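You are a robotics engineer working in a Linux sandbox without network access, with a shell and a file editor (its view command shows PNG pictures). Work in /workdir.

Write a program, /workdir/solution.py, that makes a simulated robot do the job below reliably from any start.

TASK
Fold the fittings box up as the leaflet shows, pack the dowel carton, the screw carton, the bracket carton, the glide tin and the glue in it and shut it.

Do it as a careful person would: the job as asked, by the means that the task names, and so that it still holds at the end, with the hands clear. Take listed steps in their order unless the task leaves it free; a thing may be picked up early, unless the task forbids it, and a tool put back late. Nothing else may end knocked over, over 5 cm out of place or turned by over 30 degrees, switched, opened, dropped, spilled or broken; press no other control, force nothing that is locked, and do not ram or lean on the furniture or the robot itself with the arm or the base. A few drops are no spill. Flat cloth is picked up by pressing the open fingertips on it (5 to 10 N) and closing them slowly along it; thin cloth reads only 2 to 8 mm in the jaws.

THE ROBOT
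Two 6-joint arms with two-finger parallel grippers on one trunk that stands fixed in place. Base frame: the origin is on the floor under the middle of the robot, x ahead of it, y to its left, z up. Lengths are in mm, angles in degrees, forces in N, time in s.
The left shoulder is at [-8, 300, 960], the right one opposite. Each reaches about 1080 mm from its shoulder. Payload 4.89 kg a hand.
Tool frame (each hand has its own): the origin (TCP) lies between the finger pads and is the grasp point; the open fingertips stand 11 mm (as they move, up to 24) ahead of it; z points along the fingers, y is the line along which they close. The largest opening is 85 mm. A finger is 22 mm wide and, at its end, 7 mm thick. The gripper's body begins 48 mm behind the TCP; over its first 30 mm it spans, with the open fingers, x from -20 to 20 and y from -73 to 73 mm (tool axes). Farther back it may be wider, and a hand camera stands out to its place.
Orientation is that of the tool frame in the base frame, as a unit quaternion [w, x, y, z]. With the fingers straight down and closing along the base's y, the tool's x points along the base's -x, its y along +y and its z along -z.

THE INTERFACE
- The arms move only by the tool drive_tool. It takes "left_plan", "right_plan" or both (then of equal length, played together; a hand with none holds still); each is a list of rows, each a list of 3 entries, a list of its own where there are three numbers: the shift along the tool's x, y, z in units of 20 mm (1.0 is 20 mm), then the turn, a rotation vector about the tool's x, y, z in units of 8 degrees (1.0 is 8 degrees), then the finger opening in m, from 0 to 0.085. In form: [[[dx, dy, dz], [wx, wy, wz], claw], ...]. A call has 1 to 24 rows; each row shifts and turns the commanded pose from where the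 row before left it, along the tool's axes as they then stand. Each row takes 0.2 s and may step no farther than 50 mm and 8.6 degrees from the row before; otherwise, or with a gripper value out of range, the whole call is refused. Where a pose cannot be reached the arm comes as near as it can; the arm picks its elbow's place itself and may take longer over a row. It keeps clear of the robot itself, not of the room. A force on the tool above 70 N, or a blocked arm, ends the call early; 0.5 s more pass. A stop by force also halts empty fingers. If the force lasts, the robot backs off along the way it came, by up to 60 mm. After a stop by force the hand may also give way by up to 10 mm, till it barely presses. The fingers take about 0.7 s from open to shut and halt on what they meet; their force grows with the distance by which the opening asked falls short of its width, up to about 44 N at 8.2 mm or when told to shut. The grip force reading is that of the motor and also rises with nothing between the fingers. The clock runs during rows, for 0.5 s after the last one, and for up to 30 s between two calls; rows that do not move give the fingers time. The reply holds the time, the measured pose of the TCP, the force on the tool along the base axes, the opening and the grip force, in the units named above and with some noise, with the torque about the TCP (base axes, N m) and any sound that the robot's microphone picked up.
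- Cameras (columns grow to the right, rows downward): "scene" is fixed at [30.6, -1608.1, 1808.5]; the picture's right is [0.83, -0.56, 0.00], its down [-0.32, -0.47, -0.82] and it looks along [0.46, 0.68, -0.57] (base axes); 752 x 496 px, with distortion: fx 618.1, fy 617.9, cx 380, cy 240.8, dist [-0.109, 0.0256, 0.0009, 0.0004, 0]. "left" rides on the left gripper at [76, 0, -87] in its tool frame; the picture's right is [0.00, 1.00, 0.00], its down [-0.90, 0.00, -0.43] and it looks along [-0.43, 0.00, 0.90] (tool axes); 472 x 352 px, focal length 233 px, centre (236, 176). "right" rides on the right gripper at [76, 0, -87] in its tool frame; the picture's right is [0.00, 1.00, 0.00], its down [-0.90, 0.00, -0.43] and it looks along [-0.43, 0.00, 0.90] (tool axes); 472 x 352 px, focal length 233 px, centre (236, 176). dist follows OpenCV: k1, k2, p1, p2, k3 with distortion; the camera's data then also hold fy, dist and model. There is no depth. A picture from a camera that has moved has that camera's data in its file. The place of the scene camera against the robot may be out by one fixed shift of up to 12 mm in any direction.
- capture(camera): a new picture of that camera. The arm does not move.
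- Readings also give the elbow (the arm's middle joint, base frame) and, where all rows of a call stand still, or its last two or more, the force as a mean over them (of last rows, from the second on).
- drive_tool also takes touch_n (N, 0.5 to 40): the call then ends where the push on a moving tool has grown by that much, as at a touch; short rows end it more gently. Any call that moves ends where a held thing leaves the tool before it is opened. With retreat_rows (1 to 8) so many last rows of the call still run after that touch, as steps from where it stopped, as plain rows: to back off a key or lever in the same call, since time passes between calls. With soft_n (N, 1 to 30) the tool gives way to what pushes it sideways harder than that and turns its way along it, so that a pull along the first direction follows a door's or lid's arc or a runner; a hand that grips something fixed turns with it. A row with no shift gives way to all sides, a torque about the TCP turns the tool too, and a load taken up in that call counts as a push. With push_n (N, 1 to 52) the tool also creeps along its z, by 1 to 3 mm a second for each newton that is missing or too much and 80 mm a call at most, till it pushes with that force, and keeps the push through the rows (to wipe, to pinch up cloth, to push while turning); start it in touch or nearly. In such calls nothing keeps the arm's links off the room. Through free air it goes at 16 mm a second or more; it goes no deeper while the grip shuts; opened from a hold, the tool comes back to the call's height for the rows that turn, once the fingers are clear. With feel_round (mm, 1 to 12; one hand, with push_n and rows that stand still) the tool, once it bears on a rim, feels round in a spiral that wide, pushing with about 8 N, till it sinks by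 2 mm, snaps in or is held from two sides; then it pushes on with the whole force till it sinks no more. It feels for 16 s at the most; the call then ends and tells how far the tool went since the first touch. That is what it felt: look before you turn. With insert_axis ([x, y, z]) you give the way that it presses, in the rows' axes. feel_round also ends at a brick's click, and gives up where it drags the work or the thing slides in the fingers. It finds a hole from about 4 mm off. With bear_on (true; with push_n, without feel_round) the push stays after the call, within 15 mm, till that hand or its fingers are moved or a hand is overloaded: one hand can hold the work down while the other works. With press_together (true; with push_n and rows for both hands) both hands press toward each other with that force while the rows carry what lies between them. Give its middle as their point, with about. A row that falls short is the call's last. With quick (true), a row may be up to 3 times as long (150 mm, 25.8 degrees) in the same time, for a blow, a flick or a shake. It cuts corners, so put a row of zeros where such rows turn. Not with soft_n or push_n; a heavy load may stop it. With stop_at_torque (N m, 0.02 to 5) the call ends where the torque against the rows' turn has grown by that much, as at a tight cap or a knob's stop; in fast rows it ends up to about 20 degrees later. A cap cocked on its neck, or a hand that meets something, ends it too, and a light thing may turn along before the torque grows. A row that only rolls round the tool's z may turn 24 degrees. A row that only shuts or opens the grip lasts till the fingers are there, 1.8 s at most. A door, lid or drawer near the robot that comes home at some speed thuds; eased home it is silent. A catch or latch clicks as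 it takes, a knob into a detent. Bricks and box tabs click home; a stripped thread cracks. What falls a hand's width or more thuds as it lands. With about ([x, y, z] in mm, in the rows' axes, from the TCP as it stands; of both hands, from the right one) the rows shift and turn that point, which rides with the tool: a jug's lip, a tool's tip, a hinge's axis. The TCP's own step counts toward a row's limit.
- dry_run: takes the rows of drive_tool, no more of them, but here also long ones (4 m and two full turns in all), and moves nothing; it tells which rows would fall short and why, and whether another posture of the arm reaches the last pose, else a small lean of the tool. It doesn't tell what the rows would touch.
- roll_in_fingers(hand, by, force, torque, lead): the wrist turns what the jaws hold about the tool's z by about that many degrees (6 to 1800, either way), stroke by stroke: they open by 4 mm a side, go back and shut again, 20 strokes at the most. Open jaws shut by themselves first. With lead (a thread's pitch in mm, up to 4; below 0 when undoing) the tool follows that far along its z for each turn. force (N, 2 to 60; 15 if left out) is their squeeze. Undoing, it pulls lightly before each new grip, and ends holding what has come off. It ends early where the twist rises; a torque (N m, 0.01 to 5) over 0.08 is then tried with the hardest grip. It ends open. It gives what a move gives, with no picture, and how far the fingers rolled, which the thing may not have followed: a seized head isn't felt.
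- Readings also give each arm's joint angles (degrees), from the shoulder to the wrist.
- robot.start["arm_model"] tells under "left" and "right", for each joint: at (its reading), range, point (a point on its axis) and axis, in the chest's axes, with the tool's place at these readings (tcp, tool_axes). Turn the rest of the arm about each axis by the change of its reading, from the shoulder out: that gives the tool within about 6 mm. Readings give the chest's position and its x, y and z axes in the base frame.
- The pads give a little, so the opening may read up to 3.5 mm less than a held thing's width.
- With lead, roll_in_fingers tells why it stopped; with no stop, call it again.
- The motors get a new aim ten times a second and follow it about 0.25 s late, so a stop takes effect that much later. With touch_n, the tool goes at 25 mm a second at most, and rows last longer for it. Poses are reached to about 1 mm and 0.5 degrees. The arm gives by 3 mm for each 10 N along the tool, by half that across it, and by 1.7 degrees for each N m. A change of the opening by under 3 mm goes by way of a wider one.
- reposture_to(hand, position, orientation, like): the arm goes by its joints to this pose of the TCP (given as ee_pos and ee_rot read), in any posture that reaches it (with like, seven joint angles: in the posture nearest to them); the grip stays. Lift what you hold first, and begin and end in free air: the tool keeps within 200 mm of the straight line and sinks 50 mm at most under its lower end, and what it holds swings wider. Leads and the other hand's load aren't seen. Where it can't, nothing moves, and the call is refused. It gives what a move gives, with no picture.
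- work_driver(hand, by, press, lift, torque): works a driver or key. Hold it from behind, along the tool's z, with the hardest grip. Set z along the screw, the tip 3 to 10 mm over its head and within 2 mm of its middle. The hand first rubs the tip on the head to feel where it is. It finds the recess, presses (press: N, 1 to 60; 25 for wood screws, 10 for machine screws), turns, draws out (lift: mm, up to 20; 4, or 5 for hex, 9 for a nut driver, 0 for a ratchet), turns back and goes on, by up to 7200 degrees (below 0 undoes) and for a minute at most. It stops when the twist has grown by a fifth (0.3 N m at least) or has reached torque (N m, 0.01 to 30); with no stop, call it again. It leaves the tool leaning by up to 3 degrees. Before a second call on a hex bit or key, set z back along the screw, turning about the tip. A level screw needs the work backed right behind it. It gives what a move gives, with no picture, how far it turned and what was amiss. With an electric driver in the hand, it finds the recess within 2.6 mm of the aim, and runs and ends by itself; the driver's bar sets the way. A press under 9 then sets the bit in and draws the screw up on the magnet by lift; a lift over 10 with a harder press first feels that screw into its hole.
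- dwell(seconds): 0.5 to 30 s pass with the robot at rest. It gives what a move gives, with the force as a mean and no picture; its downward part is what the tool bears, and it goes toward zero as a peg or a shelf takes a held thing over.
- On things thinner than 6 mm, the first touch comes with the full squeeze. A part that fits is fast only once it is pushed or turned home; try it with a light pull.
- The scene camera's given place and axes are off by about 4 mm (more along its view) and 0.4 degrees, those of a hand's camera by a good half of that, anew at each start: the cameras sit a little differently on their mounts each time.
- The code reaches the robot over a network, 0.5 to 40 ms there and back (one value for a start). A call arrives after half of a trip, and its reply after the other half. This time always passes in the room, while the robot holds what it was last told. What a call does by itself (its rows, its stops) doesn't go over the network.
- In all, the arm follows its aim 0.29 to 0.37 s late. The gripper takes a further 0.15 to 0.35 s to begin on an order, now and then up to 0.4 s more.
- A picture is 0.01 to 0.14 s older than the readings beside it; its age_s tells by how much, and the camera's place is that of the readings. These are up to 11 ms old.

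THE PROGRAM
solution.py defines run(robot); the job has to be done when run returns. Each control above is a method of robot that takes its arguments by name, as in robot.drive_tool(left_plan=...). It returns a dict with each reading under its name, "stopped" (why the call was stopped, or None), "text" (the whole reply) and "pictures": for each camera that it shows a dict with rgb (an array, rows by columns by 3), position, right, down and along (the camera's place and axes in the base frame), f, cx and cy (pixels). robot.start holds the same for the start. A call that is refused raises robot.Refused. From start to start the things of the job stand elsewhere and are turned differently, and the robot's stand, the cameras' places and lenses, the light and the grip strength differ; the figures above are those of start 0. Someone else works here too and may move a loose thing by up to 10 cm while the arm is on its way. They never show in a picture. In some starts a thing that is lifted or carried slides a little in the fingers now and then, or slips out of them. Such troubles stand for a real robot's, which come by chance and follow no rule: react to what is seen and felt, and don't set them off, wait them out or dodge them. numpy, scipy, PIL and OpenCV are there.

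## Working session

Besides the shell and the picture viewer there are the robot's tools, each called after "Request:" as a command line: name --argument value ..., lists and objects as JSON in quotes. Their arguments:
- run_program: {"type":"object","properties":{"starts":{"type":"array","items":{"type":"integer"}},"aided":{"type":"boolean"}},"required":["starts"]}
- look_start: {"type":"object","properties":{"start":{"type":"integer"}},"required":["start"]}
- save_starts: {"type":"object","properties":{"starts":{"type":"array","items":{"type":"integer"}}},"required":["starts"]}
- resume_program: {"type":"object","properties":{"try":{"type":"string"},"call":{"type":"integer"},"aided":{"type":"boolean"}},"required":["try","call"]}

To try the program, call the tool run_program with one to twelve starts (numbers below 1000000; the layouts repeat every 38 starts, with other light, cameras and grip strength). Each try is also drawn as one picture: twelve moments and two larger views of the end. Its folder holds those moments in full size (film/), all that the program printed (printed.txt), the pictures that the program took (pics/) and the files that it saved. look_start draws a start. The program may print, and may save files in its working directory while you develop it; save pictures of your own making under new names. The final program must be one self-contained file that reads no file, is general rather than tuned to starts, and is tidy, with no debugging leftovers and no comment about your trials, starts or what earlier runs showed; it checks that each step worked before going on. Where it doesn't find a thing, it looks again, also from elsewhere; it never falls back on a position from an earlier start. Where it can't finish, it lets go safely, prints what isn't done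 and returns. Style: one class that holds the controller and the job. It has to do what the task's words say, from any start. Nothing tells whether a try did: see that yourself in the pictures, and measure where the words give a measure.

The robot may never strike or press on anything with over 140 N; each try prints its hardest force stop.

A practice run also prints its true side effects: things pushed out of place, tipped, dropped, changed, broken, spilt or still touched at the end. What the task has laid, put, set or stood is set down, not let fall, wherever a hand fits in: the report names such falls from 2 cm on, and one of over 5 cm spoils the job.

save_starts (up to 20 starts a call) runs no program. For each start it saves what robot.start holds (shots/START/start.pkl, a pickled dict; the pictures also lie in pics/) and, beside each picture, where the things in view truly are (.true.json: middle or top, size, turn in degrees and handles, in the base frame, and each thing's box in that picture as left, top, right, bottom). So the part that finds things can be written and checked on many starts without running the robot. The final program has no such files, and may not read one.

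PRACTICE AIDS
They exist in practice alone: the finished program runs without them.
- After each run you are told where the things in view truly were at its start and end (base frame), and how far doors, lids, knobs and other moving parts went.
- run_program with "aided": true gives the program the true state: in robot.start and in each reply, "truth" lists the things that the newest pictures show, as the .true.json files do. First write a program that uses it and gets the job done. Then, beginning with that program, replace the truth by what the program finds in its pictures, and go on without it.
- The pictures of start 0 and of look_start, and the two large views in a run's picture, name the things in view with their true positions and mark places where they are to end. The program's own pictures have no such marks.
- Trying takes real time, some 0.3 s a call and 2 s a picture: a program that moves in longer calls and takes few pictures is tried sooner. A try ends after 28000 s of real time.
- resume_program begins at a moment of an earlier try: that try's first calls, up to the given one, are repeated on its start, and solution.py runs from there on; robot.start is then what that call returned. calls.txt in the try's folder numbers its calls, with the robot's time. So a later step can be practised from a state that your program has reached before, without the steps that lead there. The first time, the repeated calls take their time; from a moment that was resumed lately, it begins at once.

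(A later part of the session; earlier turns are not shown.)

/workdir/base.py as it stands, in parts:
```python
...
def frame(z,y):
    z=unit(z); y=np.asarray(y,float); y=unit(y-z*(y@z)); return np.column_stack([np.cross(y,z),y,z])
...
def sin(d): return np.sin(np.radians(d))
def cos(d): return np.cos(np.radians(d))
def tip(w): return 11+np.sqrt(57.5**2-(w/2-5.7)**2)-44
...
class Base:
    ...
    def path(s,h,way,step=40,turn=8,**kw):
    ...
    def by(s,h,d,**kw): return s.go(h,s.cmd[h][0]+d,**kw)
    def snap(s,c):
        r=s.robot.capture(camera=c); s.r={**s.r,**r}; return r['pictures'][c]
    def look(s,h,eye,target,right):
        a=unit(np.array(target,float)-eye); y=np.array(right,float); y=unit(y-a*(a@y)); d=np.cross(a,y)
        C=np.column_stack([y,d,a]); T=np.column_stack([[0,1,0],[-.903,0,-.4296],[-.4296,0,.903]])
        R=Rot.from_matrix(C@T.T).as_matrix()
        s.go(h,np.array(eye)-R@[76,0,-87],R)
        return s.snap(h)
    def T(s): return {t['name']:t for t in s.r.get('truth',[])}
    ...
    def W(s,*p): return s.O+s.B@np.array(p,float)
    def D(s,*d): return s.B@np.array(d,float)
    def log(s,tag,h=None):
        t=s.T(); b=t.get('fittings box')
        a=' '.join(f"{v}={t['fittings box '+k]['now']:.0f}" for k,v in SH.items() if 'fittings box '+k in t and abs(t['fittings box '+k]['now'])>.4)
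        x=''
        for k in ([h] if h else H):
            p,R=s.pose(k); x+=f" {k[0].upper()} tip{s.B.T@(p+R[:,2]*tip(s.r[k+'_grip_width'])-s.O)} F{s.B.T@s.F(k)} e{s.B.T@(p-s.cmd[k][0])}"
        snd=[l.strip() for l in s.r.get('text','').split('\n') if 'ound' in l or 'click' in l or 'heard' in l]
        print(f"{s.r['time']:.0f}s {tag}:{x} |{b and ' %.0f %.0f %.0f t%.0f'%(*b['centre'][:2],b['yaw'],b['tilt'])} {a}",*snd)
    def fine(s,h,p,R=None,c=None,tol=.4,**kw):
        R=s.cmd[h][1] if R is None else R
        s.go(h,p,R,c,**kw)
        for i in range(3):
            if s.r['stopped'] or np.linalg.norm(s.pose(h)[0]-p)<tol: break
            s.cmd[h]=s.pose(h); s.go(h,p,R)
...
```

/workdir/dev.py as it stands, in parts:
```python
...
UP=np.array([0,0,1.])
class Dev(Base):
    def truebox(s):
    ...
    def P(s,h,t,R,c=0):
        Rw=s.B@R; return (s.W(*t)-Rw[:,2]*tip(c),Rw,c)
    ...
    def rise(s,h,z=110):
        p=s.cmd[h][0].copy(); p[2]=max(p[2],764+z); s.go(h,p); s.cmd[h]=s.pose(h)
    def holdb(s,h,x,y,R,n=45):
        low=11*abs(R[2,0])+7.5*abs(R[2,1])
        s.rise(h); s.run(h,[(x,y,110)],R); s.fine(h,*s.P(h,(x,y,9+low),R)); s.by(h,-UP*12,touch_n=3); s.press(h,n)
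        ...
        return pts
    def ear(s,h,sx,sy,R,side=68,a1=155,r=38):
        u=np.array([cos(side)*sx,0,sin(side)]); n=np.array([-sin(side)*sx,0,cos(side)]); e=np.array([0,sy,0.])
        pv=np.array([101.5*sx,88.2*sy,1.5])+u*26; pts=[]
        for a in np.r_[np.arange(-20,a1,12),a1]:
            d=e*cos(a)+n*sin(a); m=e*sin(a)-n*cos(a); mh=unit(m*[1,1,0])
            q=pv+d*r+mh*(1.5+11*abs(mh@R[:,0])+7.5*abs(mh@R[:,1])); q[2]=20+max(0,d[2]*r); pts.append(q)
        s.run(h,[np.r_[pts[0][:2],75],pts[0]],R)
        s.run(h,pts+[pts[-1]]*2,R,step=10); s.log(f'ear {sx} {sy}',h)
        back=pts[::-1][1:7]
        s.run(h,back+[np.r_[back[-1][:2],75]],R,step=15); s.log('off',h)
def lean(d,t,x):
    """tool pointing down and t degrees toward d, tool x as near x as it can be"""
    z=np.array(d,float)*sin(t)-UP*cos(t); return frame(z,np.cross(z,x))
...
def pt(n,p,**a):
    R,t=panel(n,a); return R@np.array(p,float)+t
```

Request:
resume_program --try "026_start10" --call 291 --aided true

```text
start 10: the program ran to its end; ended at 506 s after 36 calls; force stops 0; side effects: kit box is still touched; picture: runs/028_start10/film.png
truly, at the start (base frame, mm): fittings box middle [769.0, -367.0, 741.0], turned 175.0 degrees; dowel carton middle [642.0, -113.0, 753.0], turned 96.0 degrees; fittings box inside top [769.0, -368.0, 743.0], turned 175.0 degrees; screw carton middle [662.0, -17.0, 752.0], turned 71.0 degrees; bracket carton middle [939.0, -176.0, 754.0], turned 30.0 degrees; glide tin middle [781.0, -107.0, 751.0], turned 172.0 degrees; glue middle [837.0, -16.0, 750.0], turned -42.0 degrees; fittings box right side middle [642.0, -356.0, 741.0], turned to 0.0 degrees (shut 90.0, open 0.0); fittings box right back ear middle [632.0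, -471.0, 741.0], turned to 0.0 degrees (shut 90.0, open 0.0); fittings box right front ear middle [653.0, -238.0, 741.0], turned to -0.0 degrees (shut 90.0, open 0.0); fittings box right lid wing middle [632.0, -587.0, 741.0], turned to 0.0 degrees (shut 90.0, open 0.0); fittings box back wall middle [758.0, -483.0, 741.0], turned to -0.0 degrees (shut 90.0, open 0.0); fittings box front wall middle [779.0, -250.0, 741.0], turned to -0.0 degrees (shut 90.0, open 0.0); fittings box wall top middle [781.0, -222.0, 741.0], turned to -0.0 degrees (shut 90.0, open 0.0); fittings box inner wall middle [784.0, -194.0, 741.0], turned to -0.0 degrees (shut 90.0, open 0.0); fittings box lid middle [749.0, -594.0, 741.0], turned to 0.0 degrees (shut 90.0, open 0.0)
truly, at the end (base frame, mm): fittings box middle [764.0, -66.0, 741.0], turned -178.0 degrees; dowel carton middle [662.0, -1001.0, 753.0], turned 46.0 degrees; fittings box inside top [764.0, -68.0, 743.0], turned -178.0 degrees; screw carton middle [752.0, -960.0, 752.0], turned -38.0 degrees; bracket carton middle [829.0, -899.0, 754.0], turned -32.0 degrees; glue middle [752.0, -852.0, 750.0], turned -32.0 degrees; fittings box inner wall middle [762.0, 19.0, 768.0], turned to 97.8 degrees (shut 90.0, open 0.0); fittings box front wall middle [762.0, 26.0, 767.0], turned to 89.5 degrees (shut 90.0, open 0.0); fittings box wall top middle [762.0, 22.0, 792.0], turned to 81.3 degrees (shut 90.0, open 0.0); fittings box right front ear middle [689.0, 20.0, 767.0], turned to 89.9 degrees (shut 90.0, open 0.0); fittings box left front ear middle [835.0, 24.0, 767.0], turned to 89.9 degrees (shut 90.0, open 0.0); fittings box right side middle [662.0, -69.0, 767.0], turned to 88.7 degrees (shut 90.0, open 0.0); fittings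 box left side middle [866.0, -63.0, 767.0], turned to 88.7 degrees (shut 90.0, open 0.0); fittings box back wall middle [768.0, -183.0, 741.0], turned to 0.0 degrees (shut 90.0, open 0.0); fittings box right back ear middle [692.0, -164.0, 767.0], turned to 73.5 degrees (shut 90.0, open 0.0); fittings box left back ear middle [842.0, -160.0, 767.0], turned to 73.2 degrees (shut 90.0, open 0.0)
truly, parts that move: fittings box right side turns from 90 (shut) to 0 (open) degrees: 0 at the start, 0 to 88.8 on the way, 88.7 at the end; fittings box right back ear turns from 90 (shut) to 0 (open) degrees: 0 at the start, 0 to 73.8 on the way, 73.5 at the end; fittings box right front ear turns from 90 (shut) to 0 (open) degrees: -0 at the start, -0 to 89.9 on the way, 89.9 at the end; fittings box right lid wing turns from 90 (shut) to 0 (open) degrees: 0 at the start, 0 to 89.5 on the way, 89.5 at the end; fittings box back wall turns from 90 (shut) to 0 (open) degrees: -0 at the start, -0.2 to 14.3 on the way, 0 at the end; fittings box front wall turns from 90 (shut) to 0 (open) degrees: -0 at the start, -0 to 89.5 on the way, 89.5 at the end; fittings box wall top turns from 90 (shut) to 0 (open) degrees: -0 at the start, -0 to 81.3 on the way, 81.3 at the end; fittings box inner wall turns from 90 (shut) to 0 (open) degrees: -0 at the start, -0 to 97.8 on the way, 97.8 at the end
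box [764.4 -66.4 740. ] 181.41 10
SHORT ["left joints allow a turn about the tool's z of: [120.0, -230.0]"]
null [-10.2   3.3   0. ] [ 1.2  0.2 30.5]
484s hold: L tip[ -0.  -20.9   6.2] F[-1.2 -0.2 30.5] e[-2.9  0.9 -0.4] | 764 -66 -179 t0 Rs=89 Ls=89 Rbe=73 Lbe=73 fw=90 wt=81 iw=98 flap=94 Rw=90
487s grip: R tip[ -0.7 312.9  18. ] F[-0.6 -0.7  1. ] e[-0.7 -0.  -0.3] | 764 -66 -179 t0 Rs=89 Ls=89 Rbe=73 fw=90 wt=81 iw=98 flap=95 Rw=90 Lw=88
488s up: R tip[ -0.8 313.3  18. ] F[ 0.8 -6.2  0.5] e[-0.8 -2.9 -0.6] | 764 -66 -179 t0 Rs=89 Ls=89 Rbe=73 Lbe=73 iw=98 flap=94 Rw=90 Lw=88
489s up: R tip[ -0.4 306.8  56.4] F[-0.5 -6.3 -2. ] e[-0.5 -3.1 -0.9] | 764 -66 -179 t0 Rs=89 Ls=89 Rbe=73 Lbe=73 iw=98 bw=7 lid=4 flap=93 Rw=90 Lw=88
490s up: R tip[ -0.7 294.   92.3] F[ 1.2 -4.4 -3.2] e[-0.8 -2.9 -2.2] | 764 -66 -179 t0 Rs=89 Ls=89 Rbe=73 Lbe=73 iw=98 bw=12 lid=10 flap=92 Rw=90 Lw=88
491s up: R tip[ -0.3 273.1 125.8] F[-0.6 -5.3 -5.5] e[-0.5 -4.4 -2.9] | 764 -67 -179 t0 Rs=89 Ls=88 Rbe=74 Lbe=73 iw=98 bw=13 lid=22 flap=89 Rw=90 Lw=88
492s up: R tip[  0.5 243.8 159.5] F[-1.  -5.4 -9.2] e[ 0.3 -3.1 -5. ] | 764 -67 -179 t1 Rs=88 Ls=88 Rbe=74 Lbe=74 iw=98 lid=33 flap=87 Rw=90 Lw=88
495s off: L tip[  0.  -20.    6.1] F[-2.1  2.3 29.3] e[-2.7  1.8 -0.5] R tip[ -1.  259.5 161. ] F[ 0.6 -0.1 -0.6] e[-1.   0.8 -1.6] | 764 -67 -178 t0 Rs=89 Ls=89 Rbe=74 Lbe=73 lid=6 flap=91 Rw=90 Lw=88
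500s under: R tip[  0.4 285.2  23.2] F[-0.8  3.5  1.6] e[0.3 0.2 1.2] | 764 -66 -178 t0 Rs=89 Ls=89 Rbe=74 Lbe=73 flap=153 Rw=90 Lw=88
502s bw 30: R tip[  0.5 277.2  90.9] F[ 0.4 -1.3  0.5] e[ 0.4 -1.  -0.3] | 764 -66 -178 t0 Rs=89 Ls=89 Rbe=74 Lbe=73 lid=8 flap=95 Rw=90 Lw=88
502s bw 45: R tip[  0.5 248.3 135.6] F[-0.4  0.2 -0.9] e[ 0.4 -0.3 -0.8] | 764 -66 -178 t0 Rs=89 Ls=89 Rbe=74 Lbe=73 lid=8 flap=95 Rw=90 Lw=88
504s bw 60: R tip[ -0.3 189.1 140.2] F[-0.4 -0.6 -0.2] e[-0.4 -0.4  0.2] | 764 -66 -178 t0 Rs=89 Ls=89 Rbe=74 Lbe=73 lid=8 flap=95 Rw=90 Lw=88
504s bw 75: R tip[ -0.8 140.4 124. ] F[-0.4 -0.5  0.1] e[-0.9 -0.1 -0.4] | 764 -66 -178 t0 Rs=89 Ls=89 Rbe=74 Lbe=73 lid=8 flap=95 Rw=90 Lw=88
506s bw 90: R tip[  0.2 106.7  95.1] F[ 0.3 -0.4  0.5] e[ 0.1 -0.3 -0.3] | 764 -66 -178 t0 Rs=89 Ls=89 Rbe=74 Lbe=73 lid=8 flap=95 Rw=90 Lw=88
```

```bash
cd /workdir; sed -i 's/def ear(s,h,sx,sy,R,side=68,a1=155,r=38):/def ear(s,h,sx,sy,R,side=68,a1=155,r=38,a0=-20,dwell=0):/; s/for a in np.r_\[np.arange(-20,a1,12),a1\]:/for a in np.r_[np.arange(a0,a1,12),a1]:/; s/s.run(h,pts+\[pts\[-1\]\]\*2,R,step=10); s.log(f.ear {sx} {sy}.,h)/s.run(h,pts+[pts[-1]]*(2+5*dwell),R,step=10); s.snap(h); s.log(f"ear {sx} {sy}",h)/' dev.py; grep -n "a0" dev.py
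cat > solution.py <<'EOF'
import sys,os
sys.path.insert(0,'/workdir')
from dev import *
def run(robot):
    b=Dev(robot); W=b.W; D=b.D; b.claw={'left':0,'right':0}
    b.snap('right'); b.snap('left'); b.snap('scene'); b.truebox(); h='left'
    def G(l): return lean([0,1,0],l,[1,0,0])
    b.holdb(h,0,-45,lean([0,1,0],22,[0,-1,0]),30); b.log('hold',h)
    h='right'
    V=lean([0,-1,0],8,[1,0,0])
    for sx in (1,-1):
        b.ear(h,sx,1,V,side=89,a0=50,a1=165,dwell=3); b.snap(h); b.log('ear')
    def Q(a,w=0,pull=0): return b.P(h,pt('flap',(0,314.5+17,1.5-pull),bw=a,flap=95),G(5+a),w)
    b.path(h,[b.P(h,(0,313,100),G(5),30),Q(0,30)]+[Q(0)]*4); b.log('grip',h)
    for A in (0,10,20,30,42):
        b.path(h,[Q(a,0,3.5) for a in (max(0,A-5),A)]); b.snap('scene'); b.log('up',h)
    b.path(h,[Q(a) for a in (35,28,22)]+[Q(22,40)]*3); b.by(h,-b.cmd[h][1][:,2]*70); b.snap(h); b.snap('scene'); b.log('off')
    R=lean([0,-1,0],55,[0,0,1])
    b.path(h,[b.P(h,(0,380,180),G(0),0),b.P(h,(0,380,100),R,0),b.P(h,(0,345,22),R,0),b.P(h,(0,285,22),R,0)]); b.snap(h); b.log('under',h)
    for a in (30,45,60,75,90):
        b.run(h,[pt('lid',(0,298-max(0,k-45)*2.5,-14),bw=k) for k in (a-8,a)],R); b.log(f'bw {a}',h)
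    b.snap('scene'); b.snap(h)
EOF
```

```text
101:    def sweep(s,h,p0,o,L,R,a0,a1,half=11):
103:        for a in np.r_[np.arange(a0,a1,7),a1]:
109:    def ear(s,h,sx,sy,R,side=68,a1=155,r=38,a0=-20,dwell=0):
112:        for a in np.r_[np.arange(a0,a1,12),a1]:
```

Request:
resume_program --try "026_start10" --call 291 --aided true

```text
start 10: the program ran to its end; ended at 527 s after 46 calls; force stops 0; side effects: kit box is still touched; picture: runs/029_start10/film.png
truly, at the start (base frame, mm): fittings box middle [769.0, -367.0, 741.0], turned 175.0 degrees; dowel carton middle [642.0, -113.0, 753.0], turned 96.0 degrees; fittings box inside top [769.0, -368.0, 743.0], turned 175.0 degrees; screw carton middle [662.0, -17.0, 752.0], turned 71.0 degrees; bracket carton middle [939.0, -176.0, 754.0], turned 30.0 degrees; glide tin middle [781.0, -107.0, 751.0], turned 172.0 degrees; glue middle [837.0, -16.0, 750.0], turned -42.0 degrees; fittings box right side middle [642.0, -356.0, 741.0], turned to 0.0 degrees (shut 90.0, open 0.0); fittings box right back ear middle [632.0, -471.0, 741.0], turned to 0.0 degrees (shut 90.0, open 0.0); fittings box right front ear middle [653.0, -238.0, 741.0], turned to -0.0 degrees (shut 90.0, open 0.0); fittings box right lid wing middle [632.0, -587.0, 741.0], turned to 0.0 degrees (shut 90.0, open 0.0); fittings box back wall middle [758.0, -483.0, 741.0], turned to -0.0 degrees (shut 90.0, open 0.0); fittings box front wall middle [779.0, -250.0, 741.0], turned to -0.0 degrees (shut 90.0, open 0.0); fittings box wall top middle [781.0, -222.0, 741.0], turned to -0.0 degrees (shut 90.0, open 0.0); fittings box inner wall middle [784.0, -194.0, 741.0], turned to -0.0 degrees (shut 90.0, open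 0.0); fittings box lid middle [749.0, -594.0, 741.0], turned to 0.0 degrees (shut 90.0, open 0.0)
truly, at the end (base frame, mm): fittings box middle [764.0, -66.0, 741.0], turned -179.0 degrees; dowel carton middle [662.0, -1001.0, 753.0], turned 46.0 degrees; fittings box inside top [764.0, -68.0, 743.0], turned -179.0 degrees; screw carton middle [752.0, -960.0, 752.0], turned -38.0 degrees; bracket carton middle [829.0, -899.0, 754.0], turned -32.0 degrees; glue middle [752.0, -852.0, 750.0], turned -32.0 degrees; fittings box inner wall middle [762.0, 18.0, 768.0], turned to 97.7 degrees (shut 90.0, open 0.0); fittings box front wall middle [762.0, 25.0, 767.0], turned to 89.5 degrees (shut 90.0, open 0.0); fittings box wall top middle [762.0, 22.0, 792.0], turned to 81.4 degrees (shut 90.0, open 0.0); fittings box left front ear middle [835.0, 24.0, 767.0], turned to 89.6 degrees (shut 90.0, open 0.0); fittings box right front ear middle [689.0, 20.0, 767.0], turned to 89.6 degrees (shut 90.0, open 0.0); fittings box back wall middle [767.0, -183.0, 745.0], turned to 7.7 degrees (shut 90.0, open 0.0); fittings box left side middle [866.0, -64.0, 767.0], turned to 88.8 degrees (shut 90.0, open 0.0); fittings box left back ear middle [840.0, -151.0, 767.0], turned to 94.6 degrees (shut 90.0, open 0.0); fittings box right side middle [662.0, -69.0, 767.0], turned to 88.8 degrees (shut 90.0, open 0.0); fittings box right back ear middle [692.0, -155.0, 767.0], turned to 93.3 degrees (shut 90.0, open 0.0)
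truly, parts that move: fittings box right side turns from 90 (shut) to 0 (open) degrees: 0 at the start, 0 to 88.8 on the way, 88.8 at the end; fittings box right back ear turns from 90 (shut) to 0 (open) degrees: 0 at the start, 0 to 162.3 on the way, 93.3 at the end; fittings box right front ear turns from 90 (shut) to 0 (open) degrees: -0 at the start, -0 to 89.6 on the way, 89.6 at the end; fittings box right lid wing turns from 90 (shut) to 0 (open) degrees: 0 at the start, 0 to 89.5 on the way, 89.5 at the end; fittings box back wall turns from 90 (shut) to 0 (open) degrees: -0 at the start, -0.2 to 7.7 on the way, 7.7 at the end; fittings box front wall turns from 90 (shut) to 0 (open) degrees: -0 at the start, -0 to 89.5 on the way, 89.5 at the end; fittings box wall top turns from 90 (shut) to 0 (open) degrees: -0 at the start, -0 to 81.4 on the way, 81.4 at the end; fittings box inner wall turns from 90 (shut) to 0 (open) degrees: -0 at the start, -0 to 97.8 on the way, 97.7 at the end
1.1  0.3] | 764 -66 -179 t0 Rs=89 Ls=89 Lfe=90 Rbe=93 Lbe=164 fw=90 wt=81 iw=98 Lw=88
505s off: R tip[-63.   93.8  75. ] F[-0.5  0.3 -0.1] e[-0.1  0.7  0. ] | 764 -66 -179 t0 Rs=89 Ls=89 Lfe=90 Rbe=93 Lbe=95 fw=90 wt=81 iw=98 Lw=88
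505s ear: L tip[ -0.2 -45.5   6.2] F[-0.8 -1.2 28.8] e[-2.   1.1 -0.5] R tip[-63.   93.8  75. ] F[-0.5  0.3 -0.1] e[-0.1  0.7  0. ] | 764 -66 -179 t0 Rs=89 Ls=89 Lfe=90 Rbe=93 Lbe=95 fw=90 wt=81 iw=98 Lw=88
509s grip: R tip[ -1.2 312.7  18.1] F[0.8 1.5 0.7] e[-1.3 -0.3 -0.3] | 764 -66 -179 t0 Rs=89 Ls=89 Lfe=90 fw=90 wt=81 iw=98 flap=95 Rw=90 Lw=88
510s up: R tip[ -1.2 313.   18.7] F[-2.3 -6.9 -0.1] e[-1.2 -3.2  0.1] | 764 -66 -179 t0 Rs=89 Ls=89 Lfe=90 fw=90 wt=81 iw=98 flap=94 Rw=90 Lw=88
511s up: R tip[ -0.7 307.1  56.1] F[ 1.5 -6.4 -2.1] e[-0.8 -2.8 -1.2] | 764 -66 -179 t0 Rs=89 Ls=89 Lfe=90 fw=90 wt=81 iw=98 lid=4 flap=93 Rw=90 Lw=88
512s up: R tip[ -0.7 294.3  92.7] F[ 0.5 -7.5 -2.8] e[-0.8 -2.4 -1.7] | 764 -66 -179 t0 Rs=89 Ls=89 Lfe=90 fw=90 wt=81 iw=98 lid=8 flap=92 Rw=90 Lw=88
513s up: R tip[ -0.1 275.5 125.9] F[-0.2 -3.7 -2.8] e[-0.3 -2.1 -2.8] | 764 -67 -179 t0 Rs=89 Ls=89 Lfe=90 fw=90 wt=81 iw=98 lid=10 flap=92 Rw=90 Lw=88
514s up: R tip[ -0.  245.4 161.9] F[-0.9 -3.1 -5.2] e[-0.3 -1.7 -2.7] | 764 -67 -179 t0 Rs=89 Ls=89 Lfe=90 fw=90 wt=81 iw=98 lid=10 flap=92 Lw=88
517s off: L tip[ -0.6 -44.9   6.1] F[-0.2  1.4 30.4] e[-2.3  1.7 -0.6] R tip[ -0.  258.1 163.6] F[ 0.7 -0.3 -0.1] e[ 0.  -0.6  1. ] | 764 -67 -179 t0 Rs=89 Ls=89 Rbe=93 Lbe=95 fw=90 wt=81 bw=4 lid=-3 flap=94
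522s under: R tip[ -0.4 284.3  23.1] F[-0.4  2.8  2.8] e[-0.5 -0.7  1.1] | 764 -66 -179 t0 Rs=89 Ls=89 Rbe=93 Lbe=95 fw=90 wt=81 bw=3 lid=-4 flap=156 Rw=90 Lw=88
523s bw 30: R tip[ -0.6 275.8  91.1] F[ 0.2  0.1 -0.5] e[-0.7 -2.3 -0.2] | 764 -66 -179 t0 Rs=89 Ls=89 Rbe=93 Lbe=95 fw=90 wt=81 bw=8 lid=-1 flap=95 Rw=90 Lw=88
524s bw 45: R tip[ -1.5 246.1 136.3] F[-0.2 -0.4 -0.5] e[-1.6 -2.3 -0.2] | 764 -66 -179 t0 Rs=89 Ls=89 Rbe=93 Lbe=95 fw=90 wt=81 bw=8 lid=-1 flap=95 Rw=90 Lw=88
525s bw 60: R tip[ -1.1 186.3 140.2] F[-0.4  0.1 -0.5] e[-1.2 -3.1  0.1] | 764 -66 -179 t0 Rs=89 Ls=89 Rbe=93 Lbe=95 fw=90 wt=81 bw=8 lid=-1 flap=95 Rw=90 Lw=88
526s bw 75: R tip[ -1.7 138.9 123.8] F[ 0.7  0.7 -0.8] e[-1.8 -1.6 -0.7] | 764 -66 -179 t0 Rs=89 Ls=89 Rbe=93 Lbe=95 fw=90 wt=81 bw=8 lid=-1 flap=95 Rw=90 Lw=88
527s bw 90: R tip[ -1.6 105.1  95.4] F[0.3 0.7 1.1] e[-1.7 -1.9 -0.1] | 764 -66 -179 t0 Rs=89 Ls=89 Rbe=93 Lbe=95 fw=90 wt=81 bw=8 lid=-1 flap=95 Rw=90 Lw=88
```

```bash
cd /workdir; for r in runs/00[3-9]* runs/01[01]*; do echo == $r; grep -v "^box" $r/printed.txt | cut -c1-200 | head -14; done | head -120
```

```text
== runs/003_start0
/workdir/runs/003_start0 ['.link', 'solution.py', 'printed.txt', 'pics']
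time: 1.7
left_ee_pos: [560.3, -18.7, 1056.6]
left_ee_rot: [0.0, 0.0, 1.0, 0.0]
left_wrist_force: [0.2, -0.2, -0.6]
left_torque: [0.02, 0.01, -0.03]
left_grip_width: 85.0
left_grasp_force: 0.1
left_joint angles: [29.6, 22.6, 0.0, 75.2, 97.9, 90.0, 29.6]
left_elbow: [199.1, 333.1, 1351.7]
right_ee_pos: [599.8, -468.6, 1049.7]
right_ee_rot: [0.0, 0.0, 1.0, 0.0]
right_wrist_force: [1.0, -0.3, 0.2]
right_torque: [0.01, 0.06, 0.04]
== runs/004_start10
7s above: L tip[ 29.4 -53.7  20.6] F[ 0.2  0.9 -0.2] e[-0.5  1.1  2.7] R tip[ 52.2 197.2 184.9] F[0.3 0.1 0.2] e[ 0.2 -1.  -0.9] | ([769.0, -367.0, 741.0], 175.0, 0) 
stopped stopped in row 1 (left hand): the force on the tool changed by as much as was asked; the commanded pose now lies on the row's line, as far along as the tool got
8s touch: L tip[ 30.  -54.6   8. ] F[ 0.2 -1.1  0.7] e[0. 0. 0.] R tip[ 52.  197.3 184.7] F[ 0.5 -0.7  0.6] e[ 0.1 -0.9 -1.1] | ([769.0, -367.0, 741.0], 175.0, 0) 
time: 8.3
left_ee_pos: [735.8, -300.9, 769.0]
left_ee_rot: [0.236, 0.394, 0.882, -0.107]
left_wrist_force: [-0.1, 1.1, 0.7]
left_torque: [-0.02, -0.02, 0.01]
left_grip_width: 0.0
left_grasp_force: 25.9
left_joint angles: [37.7, 73.6, 0.0, 39.0, 142.3, 84.6, -9.0]
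left_elbow: [377.3, 166.1, 1081.7]
right_ee_pos: [700.0, -559.1, 948.9]
right_ee_rot: [-0.001, 0.0, 1.0, 0.001]
== runs/005_start10
6s above: L tip[ 30.4 -54.4  19. ] F[-0.  -0.8 -0.5] e[0.5 0.5 1.2] R tip[ 51.8 197.4 184.9] F[ 0.4 -0.2  0.5] e[-0.1 -0.8 -0.9] | ([769.0, -367.0, 741.0], 175.0, 0) 
STOP stopped in row 1 (left hand): the force on the tool changed by as much as w
8s touch: L tip[ 30.3 -54.8   8.1] F[0.1 0.5 1.1] e[0. 0. 0.] R tip[ 51.8 197.5 184.8] F[-0.1 -0.2  1.1] e[-0.1 -0.7 -1. ] | ([769.0, -367.0, 741.0], 175.0, 0) 
8s press: L tip[ 30.3 -54.7   7.7] F[ 2.6 -2.9 11.5] e[0.1 0.  7.6] R tip[ 52.2 197.2 185.3] F[ 0.5 -0.4 -0.8] e[ 0.3 -1.  -0.5] | ([769.0, -367.0, 741.0], 175.0, 0) 
9s press: L tip[ 30.3 -54.7   7.7] F[ 2.  -2.  11.2] e[0.1 0.  7.6] R tip[ 52.2 197.2 185.3] F[ 0.1 -1.1 -0.6] e[ 0.3 -1.  -0.5] | ([769.0, -367.0, 741.0], 175.0, 0) 
13s above: L tip[ 30.1 -54.7   7.7] F[ 2.4 -1.6 12.3] e[-0.1  0.1  7.6] R tip[-170.9   47.3    9.3] F[-0.3  0.3  0.3] e[ 0.  -2.6 -0.5] | ([769.0, -367.0, 741.0], 175.0, 0) 
STOP stopped in row 1 (right hand): the force on the tool changed by as much as 
14s touch: R tip[-170.4   46.8   -0.5] F[0.3 1.1 0.6] e[0. 0. 0.] | ([769.0, -367.0, 741.0], 175.0, 0) 
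15s up: R tip[-171.8   50.    -0. ] F[0.5 0.1 0.1] e[-0.8  0.1 -0.5] | ([769.0, -367.0, 741.0], 175.0, 0) 
16s in 156: R tip[-167.5   50.4   -0.2] F[-0.2 -0.5  0.3] e[-0.5  0.6 -0.7] | ([769.0, -367.0, 741.0], 175.0, 0) 
17s in 154: R tip[-165.6   51.5   -0.3] F[0.6 0.2 0.4] e[-0.6  1.6 -0.8] | ([769.0, -367.0, 741.0], 175.0, 0) 
18s in 153: R tip[-165.1   50.6    0.1] F[-0.3 -0.3  0.1] e[-1.1  0.7 -0.4] | ([769.0, -367.0, 741.0], 175.0, 0) 
18s in 152: R tip[-163.6   51.1   -0.4] F[-1.2 -1.2  1.9] e[-0.6  1.2 -0.9] | ([769.0, -367.0, 741.0], 175.0, 0) 
19s in 151: R tip[-162.5   51.8   -0.4] F[-0.4 -0.1  0.1] e[-0.5  1.9 -0.9] | ([769.0, -367.0, 741.0], 175.0, 0) 
== runs/006_start10
STOP stopped in row 1 (left hand): the force on the tool changed by as much as w
8s touch: L tip[ 29.7 -54.6   8. ] F[ 0.4 -1.2  1.1] e[0. 0. 0.] | ([769.0, -367.0, 741.0], 175.0, 0) 
9s press: L tip[ 29.6 -54.7   7.8] F[ 1.  -1.   9.8] e[ 0.  -0.1 -0.3] | ([769.0, -367.0, 741.0], 175.0, 0) 
03, 0.0001, 1.0]]
14s above: L tip[ 29.4 -54.7   7.8] F[ 5.9 -4.  23.9] e[-0.1 -0.2 -0.4] R tip[-171.3   48.4    7.9] F[-0.6 -0.3 -0.5] e[-0.3 -1.5 -1.9] | ([769.0, -367.0, 741.0], 175.0, 0) 
15s down: R tip[-171.5   47.8   -0.3] F[-0.9  0.3  2.1] e[-0.5 -2.1 -1.1] | ([769.0, -367.0, 741.0], 175.0, 0) 
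STOP stopped in row 1 (right hand): the force on the tool changed by as much as 
16s side: L tip[ 29.4 -54.7   7.8] F[ 6.6 -4.4 25.1] e[-0.1 -0.2 -0.4] R tip[-169.6   48.3   -0.4] F[1.2 0.  1.4] e[0. 0. 0.] | ([769.0, -367.0, 741.0], 175.0, 0) 
158.6636980386221
17s in: L tip[ 29.4 -54.6   7.8] F[ 5.7 -4.6 24.4] e[-0.1 -0.1 -0.4] R tip[-168.9   49.4    0.3] F[-0.2  0.4  0.1] e[-1.2 -0.5 -0.5] | ([769.0, -367.0, 741.0], 175.0, 0) 
18s arc 3: R tip[-168.2   49.9    2.8] F[ 0.2  0.6 -0.4] e[-0.6  0.  -0.5] | ([769.0, -367.0, 741.0], 175.0, 0) 
18s arc 6: R tip[-167.5   49.9    4.9] F[ 0.3  0.6 -0.4] e[-0.1 -0.  -0.9] | ([769.0, -367.0, 741.0], 175.0, 0) 
19s arc 10: R tip[-166.8   49.4    7.9] F[-0.1 -1.  -0.5] e[-0.  -0.5 -1.2] | ([769.0, -367.0, 741.0], 175.0, 0) 
20s arc 20: R tip[-164.5   50.    16.4] F[ 0.2 -0.1 -0.1] e[-0.1  0.1 -0.8] | ([769.0, -367.0, 741.0], 175.0, 0) 
== runs/007_start10
STOP stopped in row 1 (left hand): the force on the tool changed by as much as w
8s touch: L tip[ 29.9 -54.7   8.1] F[0.3 1.  1.3] e[0. 0. 0.] | ([769.0, -367.0, 741.0], 175.0, 0) 
8s press: L tip[ 29.8 -54.8   7.8] F[ 1.8 -1.9  8.7] e[ 0.  -0.1 -0.3] | ([769.0, -367.0, 741.0], 175.0, 0) 
03, 0.0001, 1.0]]
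15s above: R tip[-166.7   49.7    4.7] F[-0.  -1.  -0.3] e[ 0.1 -0.4 -0.1] | ([769.0, -367.0, 741.0], 175.0, 0) 
16s down: R tip[-166.6   48.9    1.4] F[ 0.2 -0.9  0.9] e[ 0.2 -1.2  0.6] | ([769.0, -367.0, 741.0], 175.0, 0) 
17s in 154: R tip[-164.5   49.4    1.2] F[-1.  -0.3 -0.1] e[ 0.4 -0.6  0.4] | ([769.0, -367.0, 741.0], 175.0, 0) 
18s in 153: R tip[-162.7   48.7    1.1] F[-0.3  0.4 -0.1] e[ 1.1 -1.3  0.3] | ([769.0, -367.0, 741.0], 175.0, 0) 
18s in 152: R tip[-162.5   48.8    0.9] F[-0.6 -0.7 -0.4] e[ 0.3 -1.2  0.1] | ([769.0, -367.0, 741.0], 175.0, 0) 
19s in 151: R tip[-162.3   48.8    2. ] F[-3.2 -0.8 -1.2] e[-0.4 -1.2  1.2] | ([769.0, -367.0, 741.0], 175.0, 0) Ls=1
20s in 150: R tip[-162.1   49.4    1.5] F[-6.6 -0.6  1.1] e[-1.  -0.6  0.7] | ([769.0, -367.0, 741.0], 175.0, 0) Ls=1
21s arc 3: R tip[-161.5   50.1    3.5] F[-5.4  1.5 -0.9] e[-0.5  0.1  0.2] | ([769.0, -368.0, 741.0], 175.0, 0) Ls=3
22s arc 6: R tip[-161.1   50.2    5.8] F[-4.9  1.7 -0.2] e[-0.3  0.2 -0. ] | ([769.0, -368.0, 741.0], 175.0, 0) Ls=6
22s arc 10: R tip[-161.    50.     8.8] F[-5.1  0.6 -2.7] e[-0.7 -0.  -0.3] | ([768.0, -368.0, 741.0], 175.0, 0) Ls=8
== runs/008_start10
STOP stopped in row 1 (left hand): the force on the tool changed by as much as w
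18s above: L tip[28.2  0.9  7.4] F[ 10.7 -10.6  42.5] e[-0.6  0.7 -0.8] R tip[-164.7   -0.3    2.9] F[-0.5  0.3 -0.1] e[ 0.3 -0.2  0.1] | ([770.0, -368.0, 741.0], 175.0, 0) 
23s in 149: R tip[-163.1    0.7    2.3] F[-16.1  -0.4   0.5] e[-2.8  0.7  2. ] | ([770.0, -368.0, 741.0], 175.0, 0) Ls=2
24s arc 3: R tip[-162.9    0.7    3.8] F[-12.    0.4  -0.4] e[-2.7  0.7  1. ] | ([770.0, -368.0, 741.0], 175.0, 0) Ls=4
26s arc 6: R tip[-162.5    0.7    6.1] F[-11.1  -0.5  -1.2] e[-2.5  0.8  0.8] | ([770.0, -368.0, 741.0], 175.0, 0) Ls=7
27s arc 10: R tip[-162.1    0.8    9.7] F[-13.1  -0.5  -1.8] e[-2.6  0.8  1.2] | ([770.0, -368.0, 741.0], 175.0, 0) Ls=11
29s arc 15: R tip[-161.5    1.    13.2] F[-11.9   0.4  -3.7] e[-2.9  1.   0.6] | ([770.0, -368.0, 741.0], 175.0, 0) Ls=15
30s arc 20: R tip[-159.7    1.    18.8] F[-13.3   0.7   0.3] e[-2.3  1.   2.3] | ([770.0, -368.0, 741.0], 175.0, 0) Ls=21
32s arc 25: R tip[-158.3    1.    22. ] F[-11.6   0.4   0.7] e[-2.5  1.   1.7] | ([770.0, -368.0, 741.0], 175.0, 0) Ls=26
34s arc 30: R tip[-156.7    1.    25.6] F[-10.5   1.4   0.1] e[-2.8  1.   1.6] | ([770.0, -368.0, 741.0], 175.0, 0) Ls=30
35s arc 40: R tip[-147.8   -0.8   31.2] F[-0.6  0.7 -0.5] e[ 0.9 -0.8  0.4] | ([770.0, -368.0, 741.0], 175.0, 0) Ls=12
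37s arc 50: R tip[-142.4   -0.    37.1] F[-0.3 -0.   0.3] e[ 0.5 -0.   0.5] | ([770.0, -368.0, 741.0], 175.0, 0) Ls=12
39s arc 60: R tip[-135.6   -0.2   41.7] F[ 0.1 -0.2  0.3] e[ 0.6 -0.2  0.4] | ([770.0, -368.0, 741.0], 175.0, 0) Ls=12
41s off: R tip[-168.8    0.7   60.5] F[ 0.2  0.1 -0.4] e[2.1 0.7 0.7] | ([770.0, -369.0, 741.0], 175.0, 0) Ls=12
== runs/009_start10
dowel carton 66.0 64.5 0
 weight [-0.3  0.6  0.3]
screw carton 40.0 40.0 0
 weight [-0.1  0.3 -0.9]
bracket carton 44.0 43.2 9
 weight [ 0.4 -0.3  0.2]
glide tin 43.0 42.6 0
 weight [-0.2 -0.4 -0.5]
STOP stopped in row 21 (right hand): the held thing left the tool; the commanded
glue 34.0 34.2 0
 weight [ 0.1  0.8 -1.2]
STOP stopped in row 1 (right hand): the force on the tool changed by as much as 
96s touch: R tip[-0.1 40.2  2.8] F[0.8 1.  1.2] e[0. 0. 0.] | ([769.0, -367.0, 741.0], 175.0, 0) 
97s push: R tip[-0.1 40.1  2.6] F[ 3.3  0.8 10.3] e[ 0.  -0.1 -0.2] | ([769.0, -367.0, 741.0], 175.0, 0) 
== runs/010_start10
98s push: R tip[-0.4 40.3  2.4] F[ 3.6 -0.3 10.3] e[ 0.  -0.1 -0.2] | ([769.0, -367.0, 741.0], 175.0, 0) 
100s drag 10 4: R tip[ 5.7 18.2  2.4] F[-2.1  4.  10.1] e[-1.1  2.1 -0.5] | ([766.0, -353.0, 741.0], 175.0, 0) 
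102s drag 10 4: R tip[13.  -7.2  2.2] F[-1.1  2.2 10. ] e[-1.   1.2 -0.7] | ([762.0, -336.0, 741.0], 175.0, 0) 
103s push: R tip[12.9 -7.2  1.8] F[ 1.6  3.2 24.1] e[-1.   1.1 -1.1] | ([762.0, -336.0, 741.0], 175.0, 0) 
105s drag 25 4: R tip[ 18.5 -28.8   1.8] F[-0.2  9.9 25.6] e[-2.7  3.9 -1.3] | ([759.0, -322.0, 741.0], 175.0, 0) 
107s drag 25 4: R tip[ 26.7 -55.1   2.1] F[ 0.9  7.9 22.2] e[-1.6  2.1 -1. ] | ([753.0, -303.0, 741.0], 175.0, 0) Rbe=1 Lbe=1 fw=0
108s push: R tip[ 26.7 -55.2   1.9] F[ 1.   5.5 24.8] e[-1.6  2.  -1.2] | ([753.0, -303.0, 741.0], 175.0, 0) Rbe=1 Lbe=1 fw=0
110s drag 25 12: R tip[ 32.5 -79.2   1.8] F[ 0.7  6.7 27.3] e[-3.   2.4 -1.3] | ([750.0, -286.0, 741.0], 175.0, 0) Rs=0 Rbe=1 Lbe=1 fw=0
STOP stopped in row 3 (right hand): the force on the tool passed its limit at 70
110s drag 25 12: R tip[ 33.3 -82.9   2.4] F[1.4 0.  3.6] e[0. 0. 0.] | ([749.0, -283.0, 741.0], 175.0, 0) Rs=0 Rbe=1
112s push: R tip[ 32.9 -82.5   1.6] F[12.5  0.1 41. ] e[-0.3  0.5 -1. ] | ([749.0, -283.0, 741.0], 175.0, 0) Rs=0 Rbe=1
STOP stopped in row 3 (right hand): the force on the tool passed its limit at 70
113s drag 40 8: R tip[ 32.7 -85.    2. ] F[ 1.  -0.7  5.7] e[0. 0. 0.] | ([749.0, -282.0, 741.0], 175.0, 0) Rs=0 Rbe=1
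STOP stopped in row 4 (right hand): the force on the tool passed its limit at 70
```

```bash
cd /workdir; awk '$2>503 && $2<510' runs/029_start10/calls.txt; cat > solution.py <<'EOF'
import sys,os
sys.path.insert(0,'/workdir')
from dev import *
def run(robot):
    b=Dev(robot); W=b.W; D=b.D; b.claw={'left':0,'right':0}
    b.snap('right'); b.snap('left'); b.snap('scene'); b.truebox(); h='left'
    b.holdb(h,-45,-45,lean([0,1,0],28,[0,-1,0]),30); b.log('hold',h)
    h='right'
    def Q(a,w=0,l=0,up=0): return b.P(h,pt('lid',(97.2,235,14+up),bw=a,lid=l),lean([0,1,0],a+l-45,[0,-1,0]),w)
    b.path(h,[b.P(h,(60,200,130),lean([0,1,0],0,[0,-1,0]),30),Q(0,30,0,70),Q(0,30)]+[Q(0)]*4); b.log('grip',h)
    for A in (10,20,30,45,60,75,85,90):
        b.path(h,[Q(a) for a in (max(0,A-5),A)]); b.snap('scene'); b.log('up',h)
    b.r=robot.dwell(seconds=8); b.snap(h)
    b.path(h,[Q(a) for a in (80,70,60)]); b.snap('scene'); b.log('down',h)
    b.path(h,[Q(60,30)]*3+[Q(60,30,0,60)]); b.snap(h); b.snap('scene'); b.log('off')
    b.r=robot.dwell(seconds=8); b.snap('scene'); b.log('off')
EOF
```

```text
312 504.9 s drive_tool
313 504.9 s capture
314 509.1 s drive_tool
```

Request:
resume_program --try "029_start10" --call 313 --aided true

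```text
start 10: the program ran to its end; ended at 551 s after 38 calls; force stops 0; side effects: kit box is still touched; kit box inner is still touched; picture: runs/030_start10/film.png
truly, at the start (base frame, mm): fittings box middle [769.0, -367.0, 741.0], turned 175.0 degrees; dowel carton middle [642.0, -113.0, 753.0], turned 96.0 degrees; fittings box inside top [769.0, -368.0, 743.0], turned 175.0 degrees; screw carton middle [662.0, -17.0, 752.0], turned 71.0 degrees; bracket carton middle [939.0, -176.0, 754.0], turned 30.0 degrees; glide tin middle [781.0, -107.0, 751.0], turned 172.0 degrees; glue middle [837.0, -16.0, 750.0], turned -42.0 degrees; fittings box right side middle [642.0, -356.0, 741.0], turned to 0.0 degrees (shut 90.0, open 0.0); fittings box right back ear middle [632.0, -471.0, 741.0], turned to 0.0 degrees (shut 90.0, open 0.0); fittings box right front ear middle [653.0, -238.0, 741.0], turned to -0.0 degrees (shut 90.0, open 0.0); fittings box right lid wing middle [632.0, -587.0, 741.0], turned to 0.0 degrees (shut 90.0, open 0.0); fittings box back wall middle [758.0, -483.0, 741.0], turned to -0.0 degrees (shut 90.0, open 0.0); fittings box front wall middle [779.0, -250.0, 741.0], turned to -0.0 degrees (shut 90.0, open 0.0); fittings box wall top middle [781.0, -222.0, 741.0], turned to -0.0 degrees (shut 90.0, open 0.0); fittings box inner wall middle [784.0, -194.0, 741.0], turned to -0.0 degrees (shut 90.0, open 0.0); fittings box lid middle [749.0, -594.0, 741.0], turned to 0.0 degrees (shut 90.0, open 0.0)
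truly, at the end (base frame, mm): fittings box middle [765.0, -65.0, 741.0], turned -178.0 degrees; dowel carton middle [662.0, -1001.0, 753.0], turned 46.0 degrees; fittings box inside top [765.0, -67.0, 743.0], turned -178.0 degrees; screw carton middle [752.0, -960.0, 752.0], turned -38.0 degrees; bracket carton middle [829.0, -899.0, 754.0], turned -32.0 degrees; glide tin middle [663.0, -773.0, 751.0], turned 136.0 degrees; glue middle [752.0, -852.0, 750.0], turned -32.0 degrees; fittings box inner wall middle [762.0, 19.0, 768.0], turned to 97.7 degrees (shut 90.0, open 0.0); fittings box front wall middle [762.0, 27.0, 767.0], turned to 89.5 degrees (shut 90.0, open 0.0); fittings box wall top middle [762.0, 23.0, 792.0], turned to 81.4 degrees (shut 90.0, open 0.0); fittings box left side middle [867.0, -63.0, 767.0], turned to 88.8 degrees (shut 90.0, open 0.0); fittings box right lid wing middle [673.0, -263.0, 837.0], turned to 89.5 degrees (shut 90.0, open 0.0); fittings box left back ear middle [841.0, -149.0, 767.0], turned to 94.6 degrees (shut 90.0, open 0.0); fittings box right side middle [663.0, -68.0, 767.0], turned to 88.8 degrees (shut 90.0, open 0.0); fittings box right back ear middle [693.0, -154.0, 767.0], turned to 93.3 degrees (shut 90.0, open 0.0); fittings box back wall middle [768.0, -177.0, 756.0], turned to 35.2 degrees (shut 90.0, open 0.0)
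truly, parts that move: fittings box right side turns from 90 (shut) to 0 (open) degrees: 0 at the start, 0 to 88.8 on the way, 88.8 at the end; fittings box right back ear turns from 90 (shut) to 0 (open) degrees: 0 at the start, 0 to 162.3 on the way, 93.3 at the end; fittings box right front ear turns from 90 (shut) to 0 (open) degrees: -0 at the start, -0 to -0 on the way, -0 at the end; fittings box right lid wing turns from 90 (shut) to 0 (open) degrees: 0 at the start, 0 to 90.2 on the way, 89.5 at the end; fittings box back wall turns from 90 (shut) to 0 (open) degrees: -0 at the start, -0.2 to 35.2 on the way, 35.2 at the end; fittings box front wall turns from 90 (shut) to 0 (open) degrees: -0 at the start, -0 to 89.5 on the way, 89.5 at the end; fittings box wall top turns from 90 (shut) to 0 (open) degrees: -0 at the start, -0 to 81.4 on the way, 81.4 at the end; fittings box inner wall turns from 90 (shut) to 0 (open) degrees: -0 at the start, -0 to 97.8 on the way, 97.7 at the end
box [764.1 -66.  740. ] 181.43 10
SHORT ["left joints allow a turn about the tool's z of: [100.0, -240.0]"]
null [-8.9  1.   0. ] [-0.3 -1.2 28.8]
515s hold: L tip[-44.7 -45.8   7.2] F[ 0.3  1.2 28.8] e[-2.7  0.6 -0.4] | 764 -66 -178 t0 Rs=89 Ls=89 Lfe=90 Rbe=93 Lbe=95 fw=90 wt=81 iw=98 Lw=88
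521s grip: R tip[ 97.1 233.6  14.8] F[-0.8 -1.4 -0.2] e[-0.1 -1.3  0.8] | 764 -65 -179 t0 Rs=89 Ls=89 Lfe=90 Lbe=95 fw=90 wt=81 iw=98 flap=94 Rw=90
522s up: R tip[ 97.4 229.4  38.4] F[-3.1 -2.5 -3.2] e[ 0.3 -1.2 -0.3] | 764 -65 -179 t0 Ls=89 Lfe=90 Lbe=95 fw=90 wt=81 iw=98 lid=2 flap=94 Rw=90
523s up: R tip[ 97.1 221.2  61.1] F[-2.  -2.9 -4.6] e[ 0.  -0.9 -1.1] | 764 -65 -179 t0 Ls=89 Lfe=90 Lbe=95 fw=90 wt=81 iw=98 lid=5 flap=94 Rw=90
524s up: R tip[ 97.5 209.1  82.7] F[-0.4  0.4 -4. ] e[ 0.3 -0.6 -1.3] | 764 -65 -179 t0 Ls=89 Lfe=90 Lbe=95 fw=90 wt=81 iw=98 lid=5 flap=94 Rw=90
526s up: R tip[ 96.8 183.5 112.3] F[ 1.1  2.1 -3.3] e[-0.5 -0.7  0.6] | 764 -66 -179 t0 Ls=89 Lfe=90 Lbe=95 fw=90 wt=81 iw=98 lid=2 flap=94 Rw=90
527s up: R tip[ 97.  152.1 132. ] F[ 1.1  2.4 -3.1] e[-0.2 -0.3  0.1] | 764 -66 -179 t0 Ls=89 Lfe=90 Rbe=93 fw=90 wt=81 iw=98 lid=2 flap=94 Rw=90
528s up: R tip[ 96.9 117.5 143.3] F[ 0.8  1.8 -3.6] e[-0.3  0.9  0.1] | 764 -66 -179 t0 Rs=89 Ls=89 Lfe=90 Lbe=95 fw=90 wt=81 iw=98 lid=3 flap=94
529s up: R tip[ 96.8  91.7 145.2] F[ 1.5  2.4 -2.7] e[-0.4 -0.  -0.3] | 764 -66 -179 t0 Ls=89 Lfe=90 Lbe=95 fw=90 wt=81 iw=98 lid=2 flap=94 Rw=90
530s up: R tip[ 96.9  79.2 145. ] F[-0.7  3.  -3.4] e[-0.3  0.2  0.1] | 764 -65 -179 t0 Rs=89 Ls=89 Lfe=90 Lbe=95 fw=90 wt=81 iw=98 lid=2 flap=94
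540s down: R tip[ 96.  151.9 131.8] F[-0.3 -2.7 -4. ] e[-1.1 -0.3 -0. ] | 765 -65 -178 t0 Ls=89 Rbe=93 Lbe=95 fw=90 wt=81 iw=98 flap=94 Rw=90
542s off: L tip[-45.2 -45.9   7.2] F[ 1.3  1.  29.7] e[-3.   0.5 -0.4] R tip[ 95.8 100.8 161.8] F[0.7 1.  0.5] e[-1.4  0.3 -0.3] | 765 -65 -178 t0 Rs=89 Ls=89 Rbe=93 Lbe=95 fw=90 wt=81 iw=98 bw=35 Rw=90
551s off: L tip[-45.1 -45.9   7.2] F[-1.7  0.9 27.9] e[-2.9  0.5 -0.4] R tip[ 95.7 101.  161.6] F[0.7 0.5 0.3] e[-1.5  0.5 -0.5] | 765 -65 -178 t0 Rs=89 Ls=89 Rbe=93 Lbe=95 fw=90 wt=81 iw=98 bw=35 Rw=90
```

```bash
cd /workdir; sed -n 1,20p runs/009_start10/solution.py | cut -c1-220; sed -n 15,30p runs/009_start10/calls.txt
```

```text
import sys,os
sys.path.insert(0,'/workdir')
from dev import *
def run(robot):
    b=Dev(robot); b.flat=True; b.truebox(); W=b.W; D=b.D
    t=b.T()
    b.go('left',[500,250,1000],c=0)
    for n,to in zip(ITEMS,[(660,-1000),(750,-960),(830,-900),(660,-880),(750,-850)]):
        b.move_item(t[n],to)
    # drag
    h='right'
    R=frame(-UP,D(0,-1,0))
    b.go(h,W(0,40,60),R,85); b.fine(h,W(0,40,22)); b.go(h,W(0,40,5),touch_n=3); b.log('touch',h)
    Q=rot(UP,180-b.yaw); p=np.array([730,-160,b.cmd[h][0][2]])+Q@D(0,40,0)
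    b.path(h,[(b.cmd[h][0],)]*3,push_n=10); b.log('push',h)
    b.go(h,p,Q@R,step=15,push_n=10); b.log('drag',h)
    b.by(h,UP*200); b.snap(h); b.truebox()
    b.snap('scene')
15 36.7 s drive_tool
16 41.5 s drive_tool
17 43.5 s drive_tool
18 44.5 s drive_tool
19 47.0 s dwell
20 51.6 s drive_tool
21 53.2 s drive_tool
22 58.0 s drive_tool
23 60.0 s drive_tool
24 61.0 s drive_tool
25 63.5 s dwell
26 68.4 s drive_tool
27 69.6 s drive_tool
28 75.0 s drive_tool
29 77.0 s drive_tool
30 78.0 s drive_tool
```

```bash
cd /workdir; tail -1 runs/030_start10/calls.txt; cat > solution.py <<'EOF'
import sys,os
sys.path.insert(0,'/workdir')
from dev import *
def run(robot):
    b=Dev(robot); W=b.W; D=b.D; b.claw={'left':0,'right':30}
    b.snap('right'); b.snap('left'); b.snap('scene'); b.truebox(); h='left'
    b.by(h,D(0,8,0)+UP*5); b.rise(h,110); b.run(h,[(0,-200,200)],lean([0,1,0],28,[0,-1,0]))
    h='right'
    b.path(h,[b.P(h,(60,150,260),lean([0,1,0],0,[0,-1,0]),30)])
    b.path(h,[(np.array([750,-800,1000]),frame(-UP,[0,1,0]),85)]); b.snap(h); b.snap('scene'); T=b.T()
    for n,to,ax in [('dowel carton',(0,42),90),('screw carton',(-62,46),90),('bracket carton',(62,50),90),('glue',(-32,-22),0),('glide tin',(50,-22),90)]:
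        it=T[n]; w=it['size'][1]; y=it['yaw'] if cos(it['yaw'])>0 else it['yaw']+180
        if n=='glide tin': y=0
        R=frame(-UP,[-sin(y),cos(y),0]); g=np.r_[it['centre'][:2],748+tip(w)]
        b.path(h,[(g+UP*150,R,w+24),(g,),(g,None,0)],step=48); print(n,b.r['right_grip_width'])
        t=min([b.yaw+ax+k for k in (-360,-180,0,180)],key=lambda t:abs((t-y+180)%360-180)+abs((t+180)%360-180)*.5)
        R2=frame(-UP,[-sin(t),cos(t),0]); g2=W(*to,11+tip(w))
        b.carry=True; b.path(h,[(g+UP*40,),(np.r_[760,-450,g[2]+200],R2),(g2+UP*200,),(g2+UP*6,)],step=48); b.carry=False
        b.fine(h,g2+UP*4); b.by(h,-UP*8,touch_n=3); b.log('set',h)
        b.path(h,[(b.cmd[h][0]+UP*.5,None,w+10)]*2+[(g2+UP*200,),(np.r_[760,-450,g[2]+200],)],step=48)
    b.look(h,W(0,100,300),W(0,0,0),D(-1,0,0)); b.snap('scene'); b.log('packed')
EOF
```

```text
351 551.0 s capture
```

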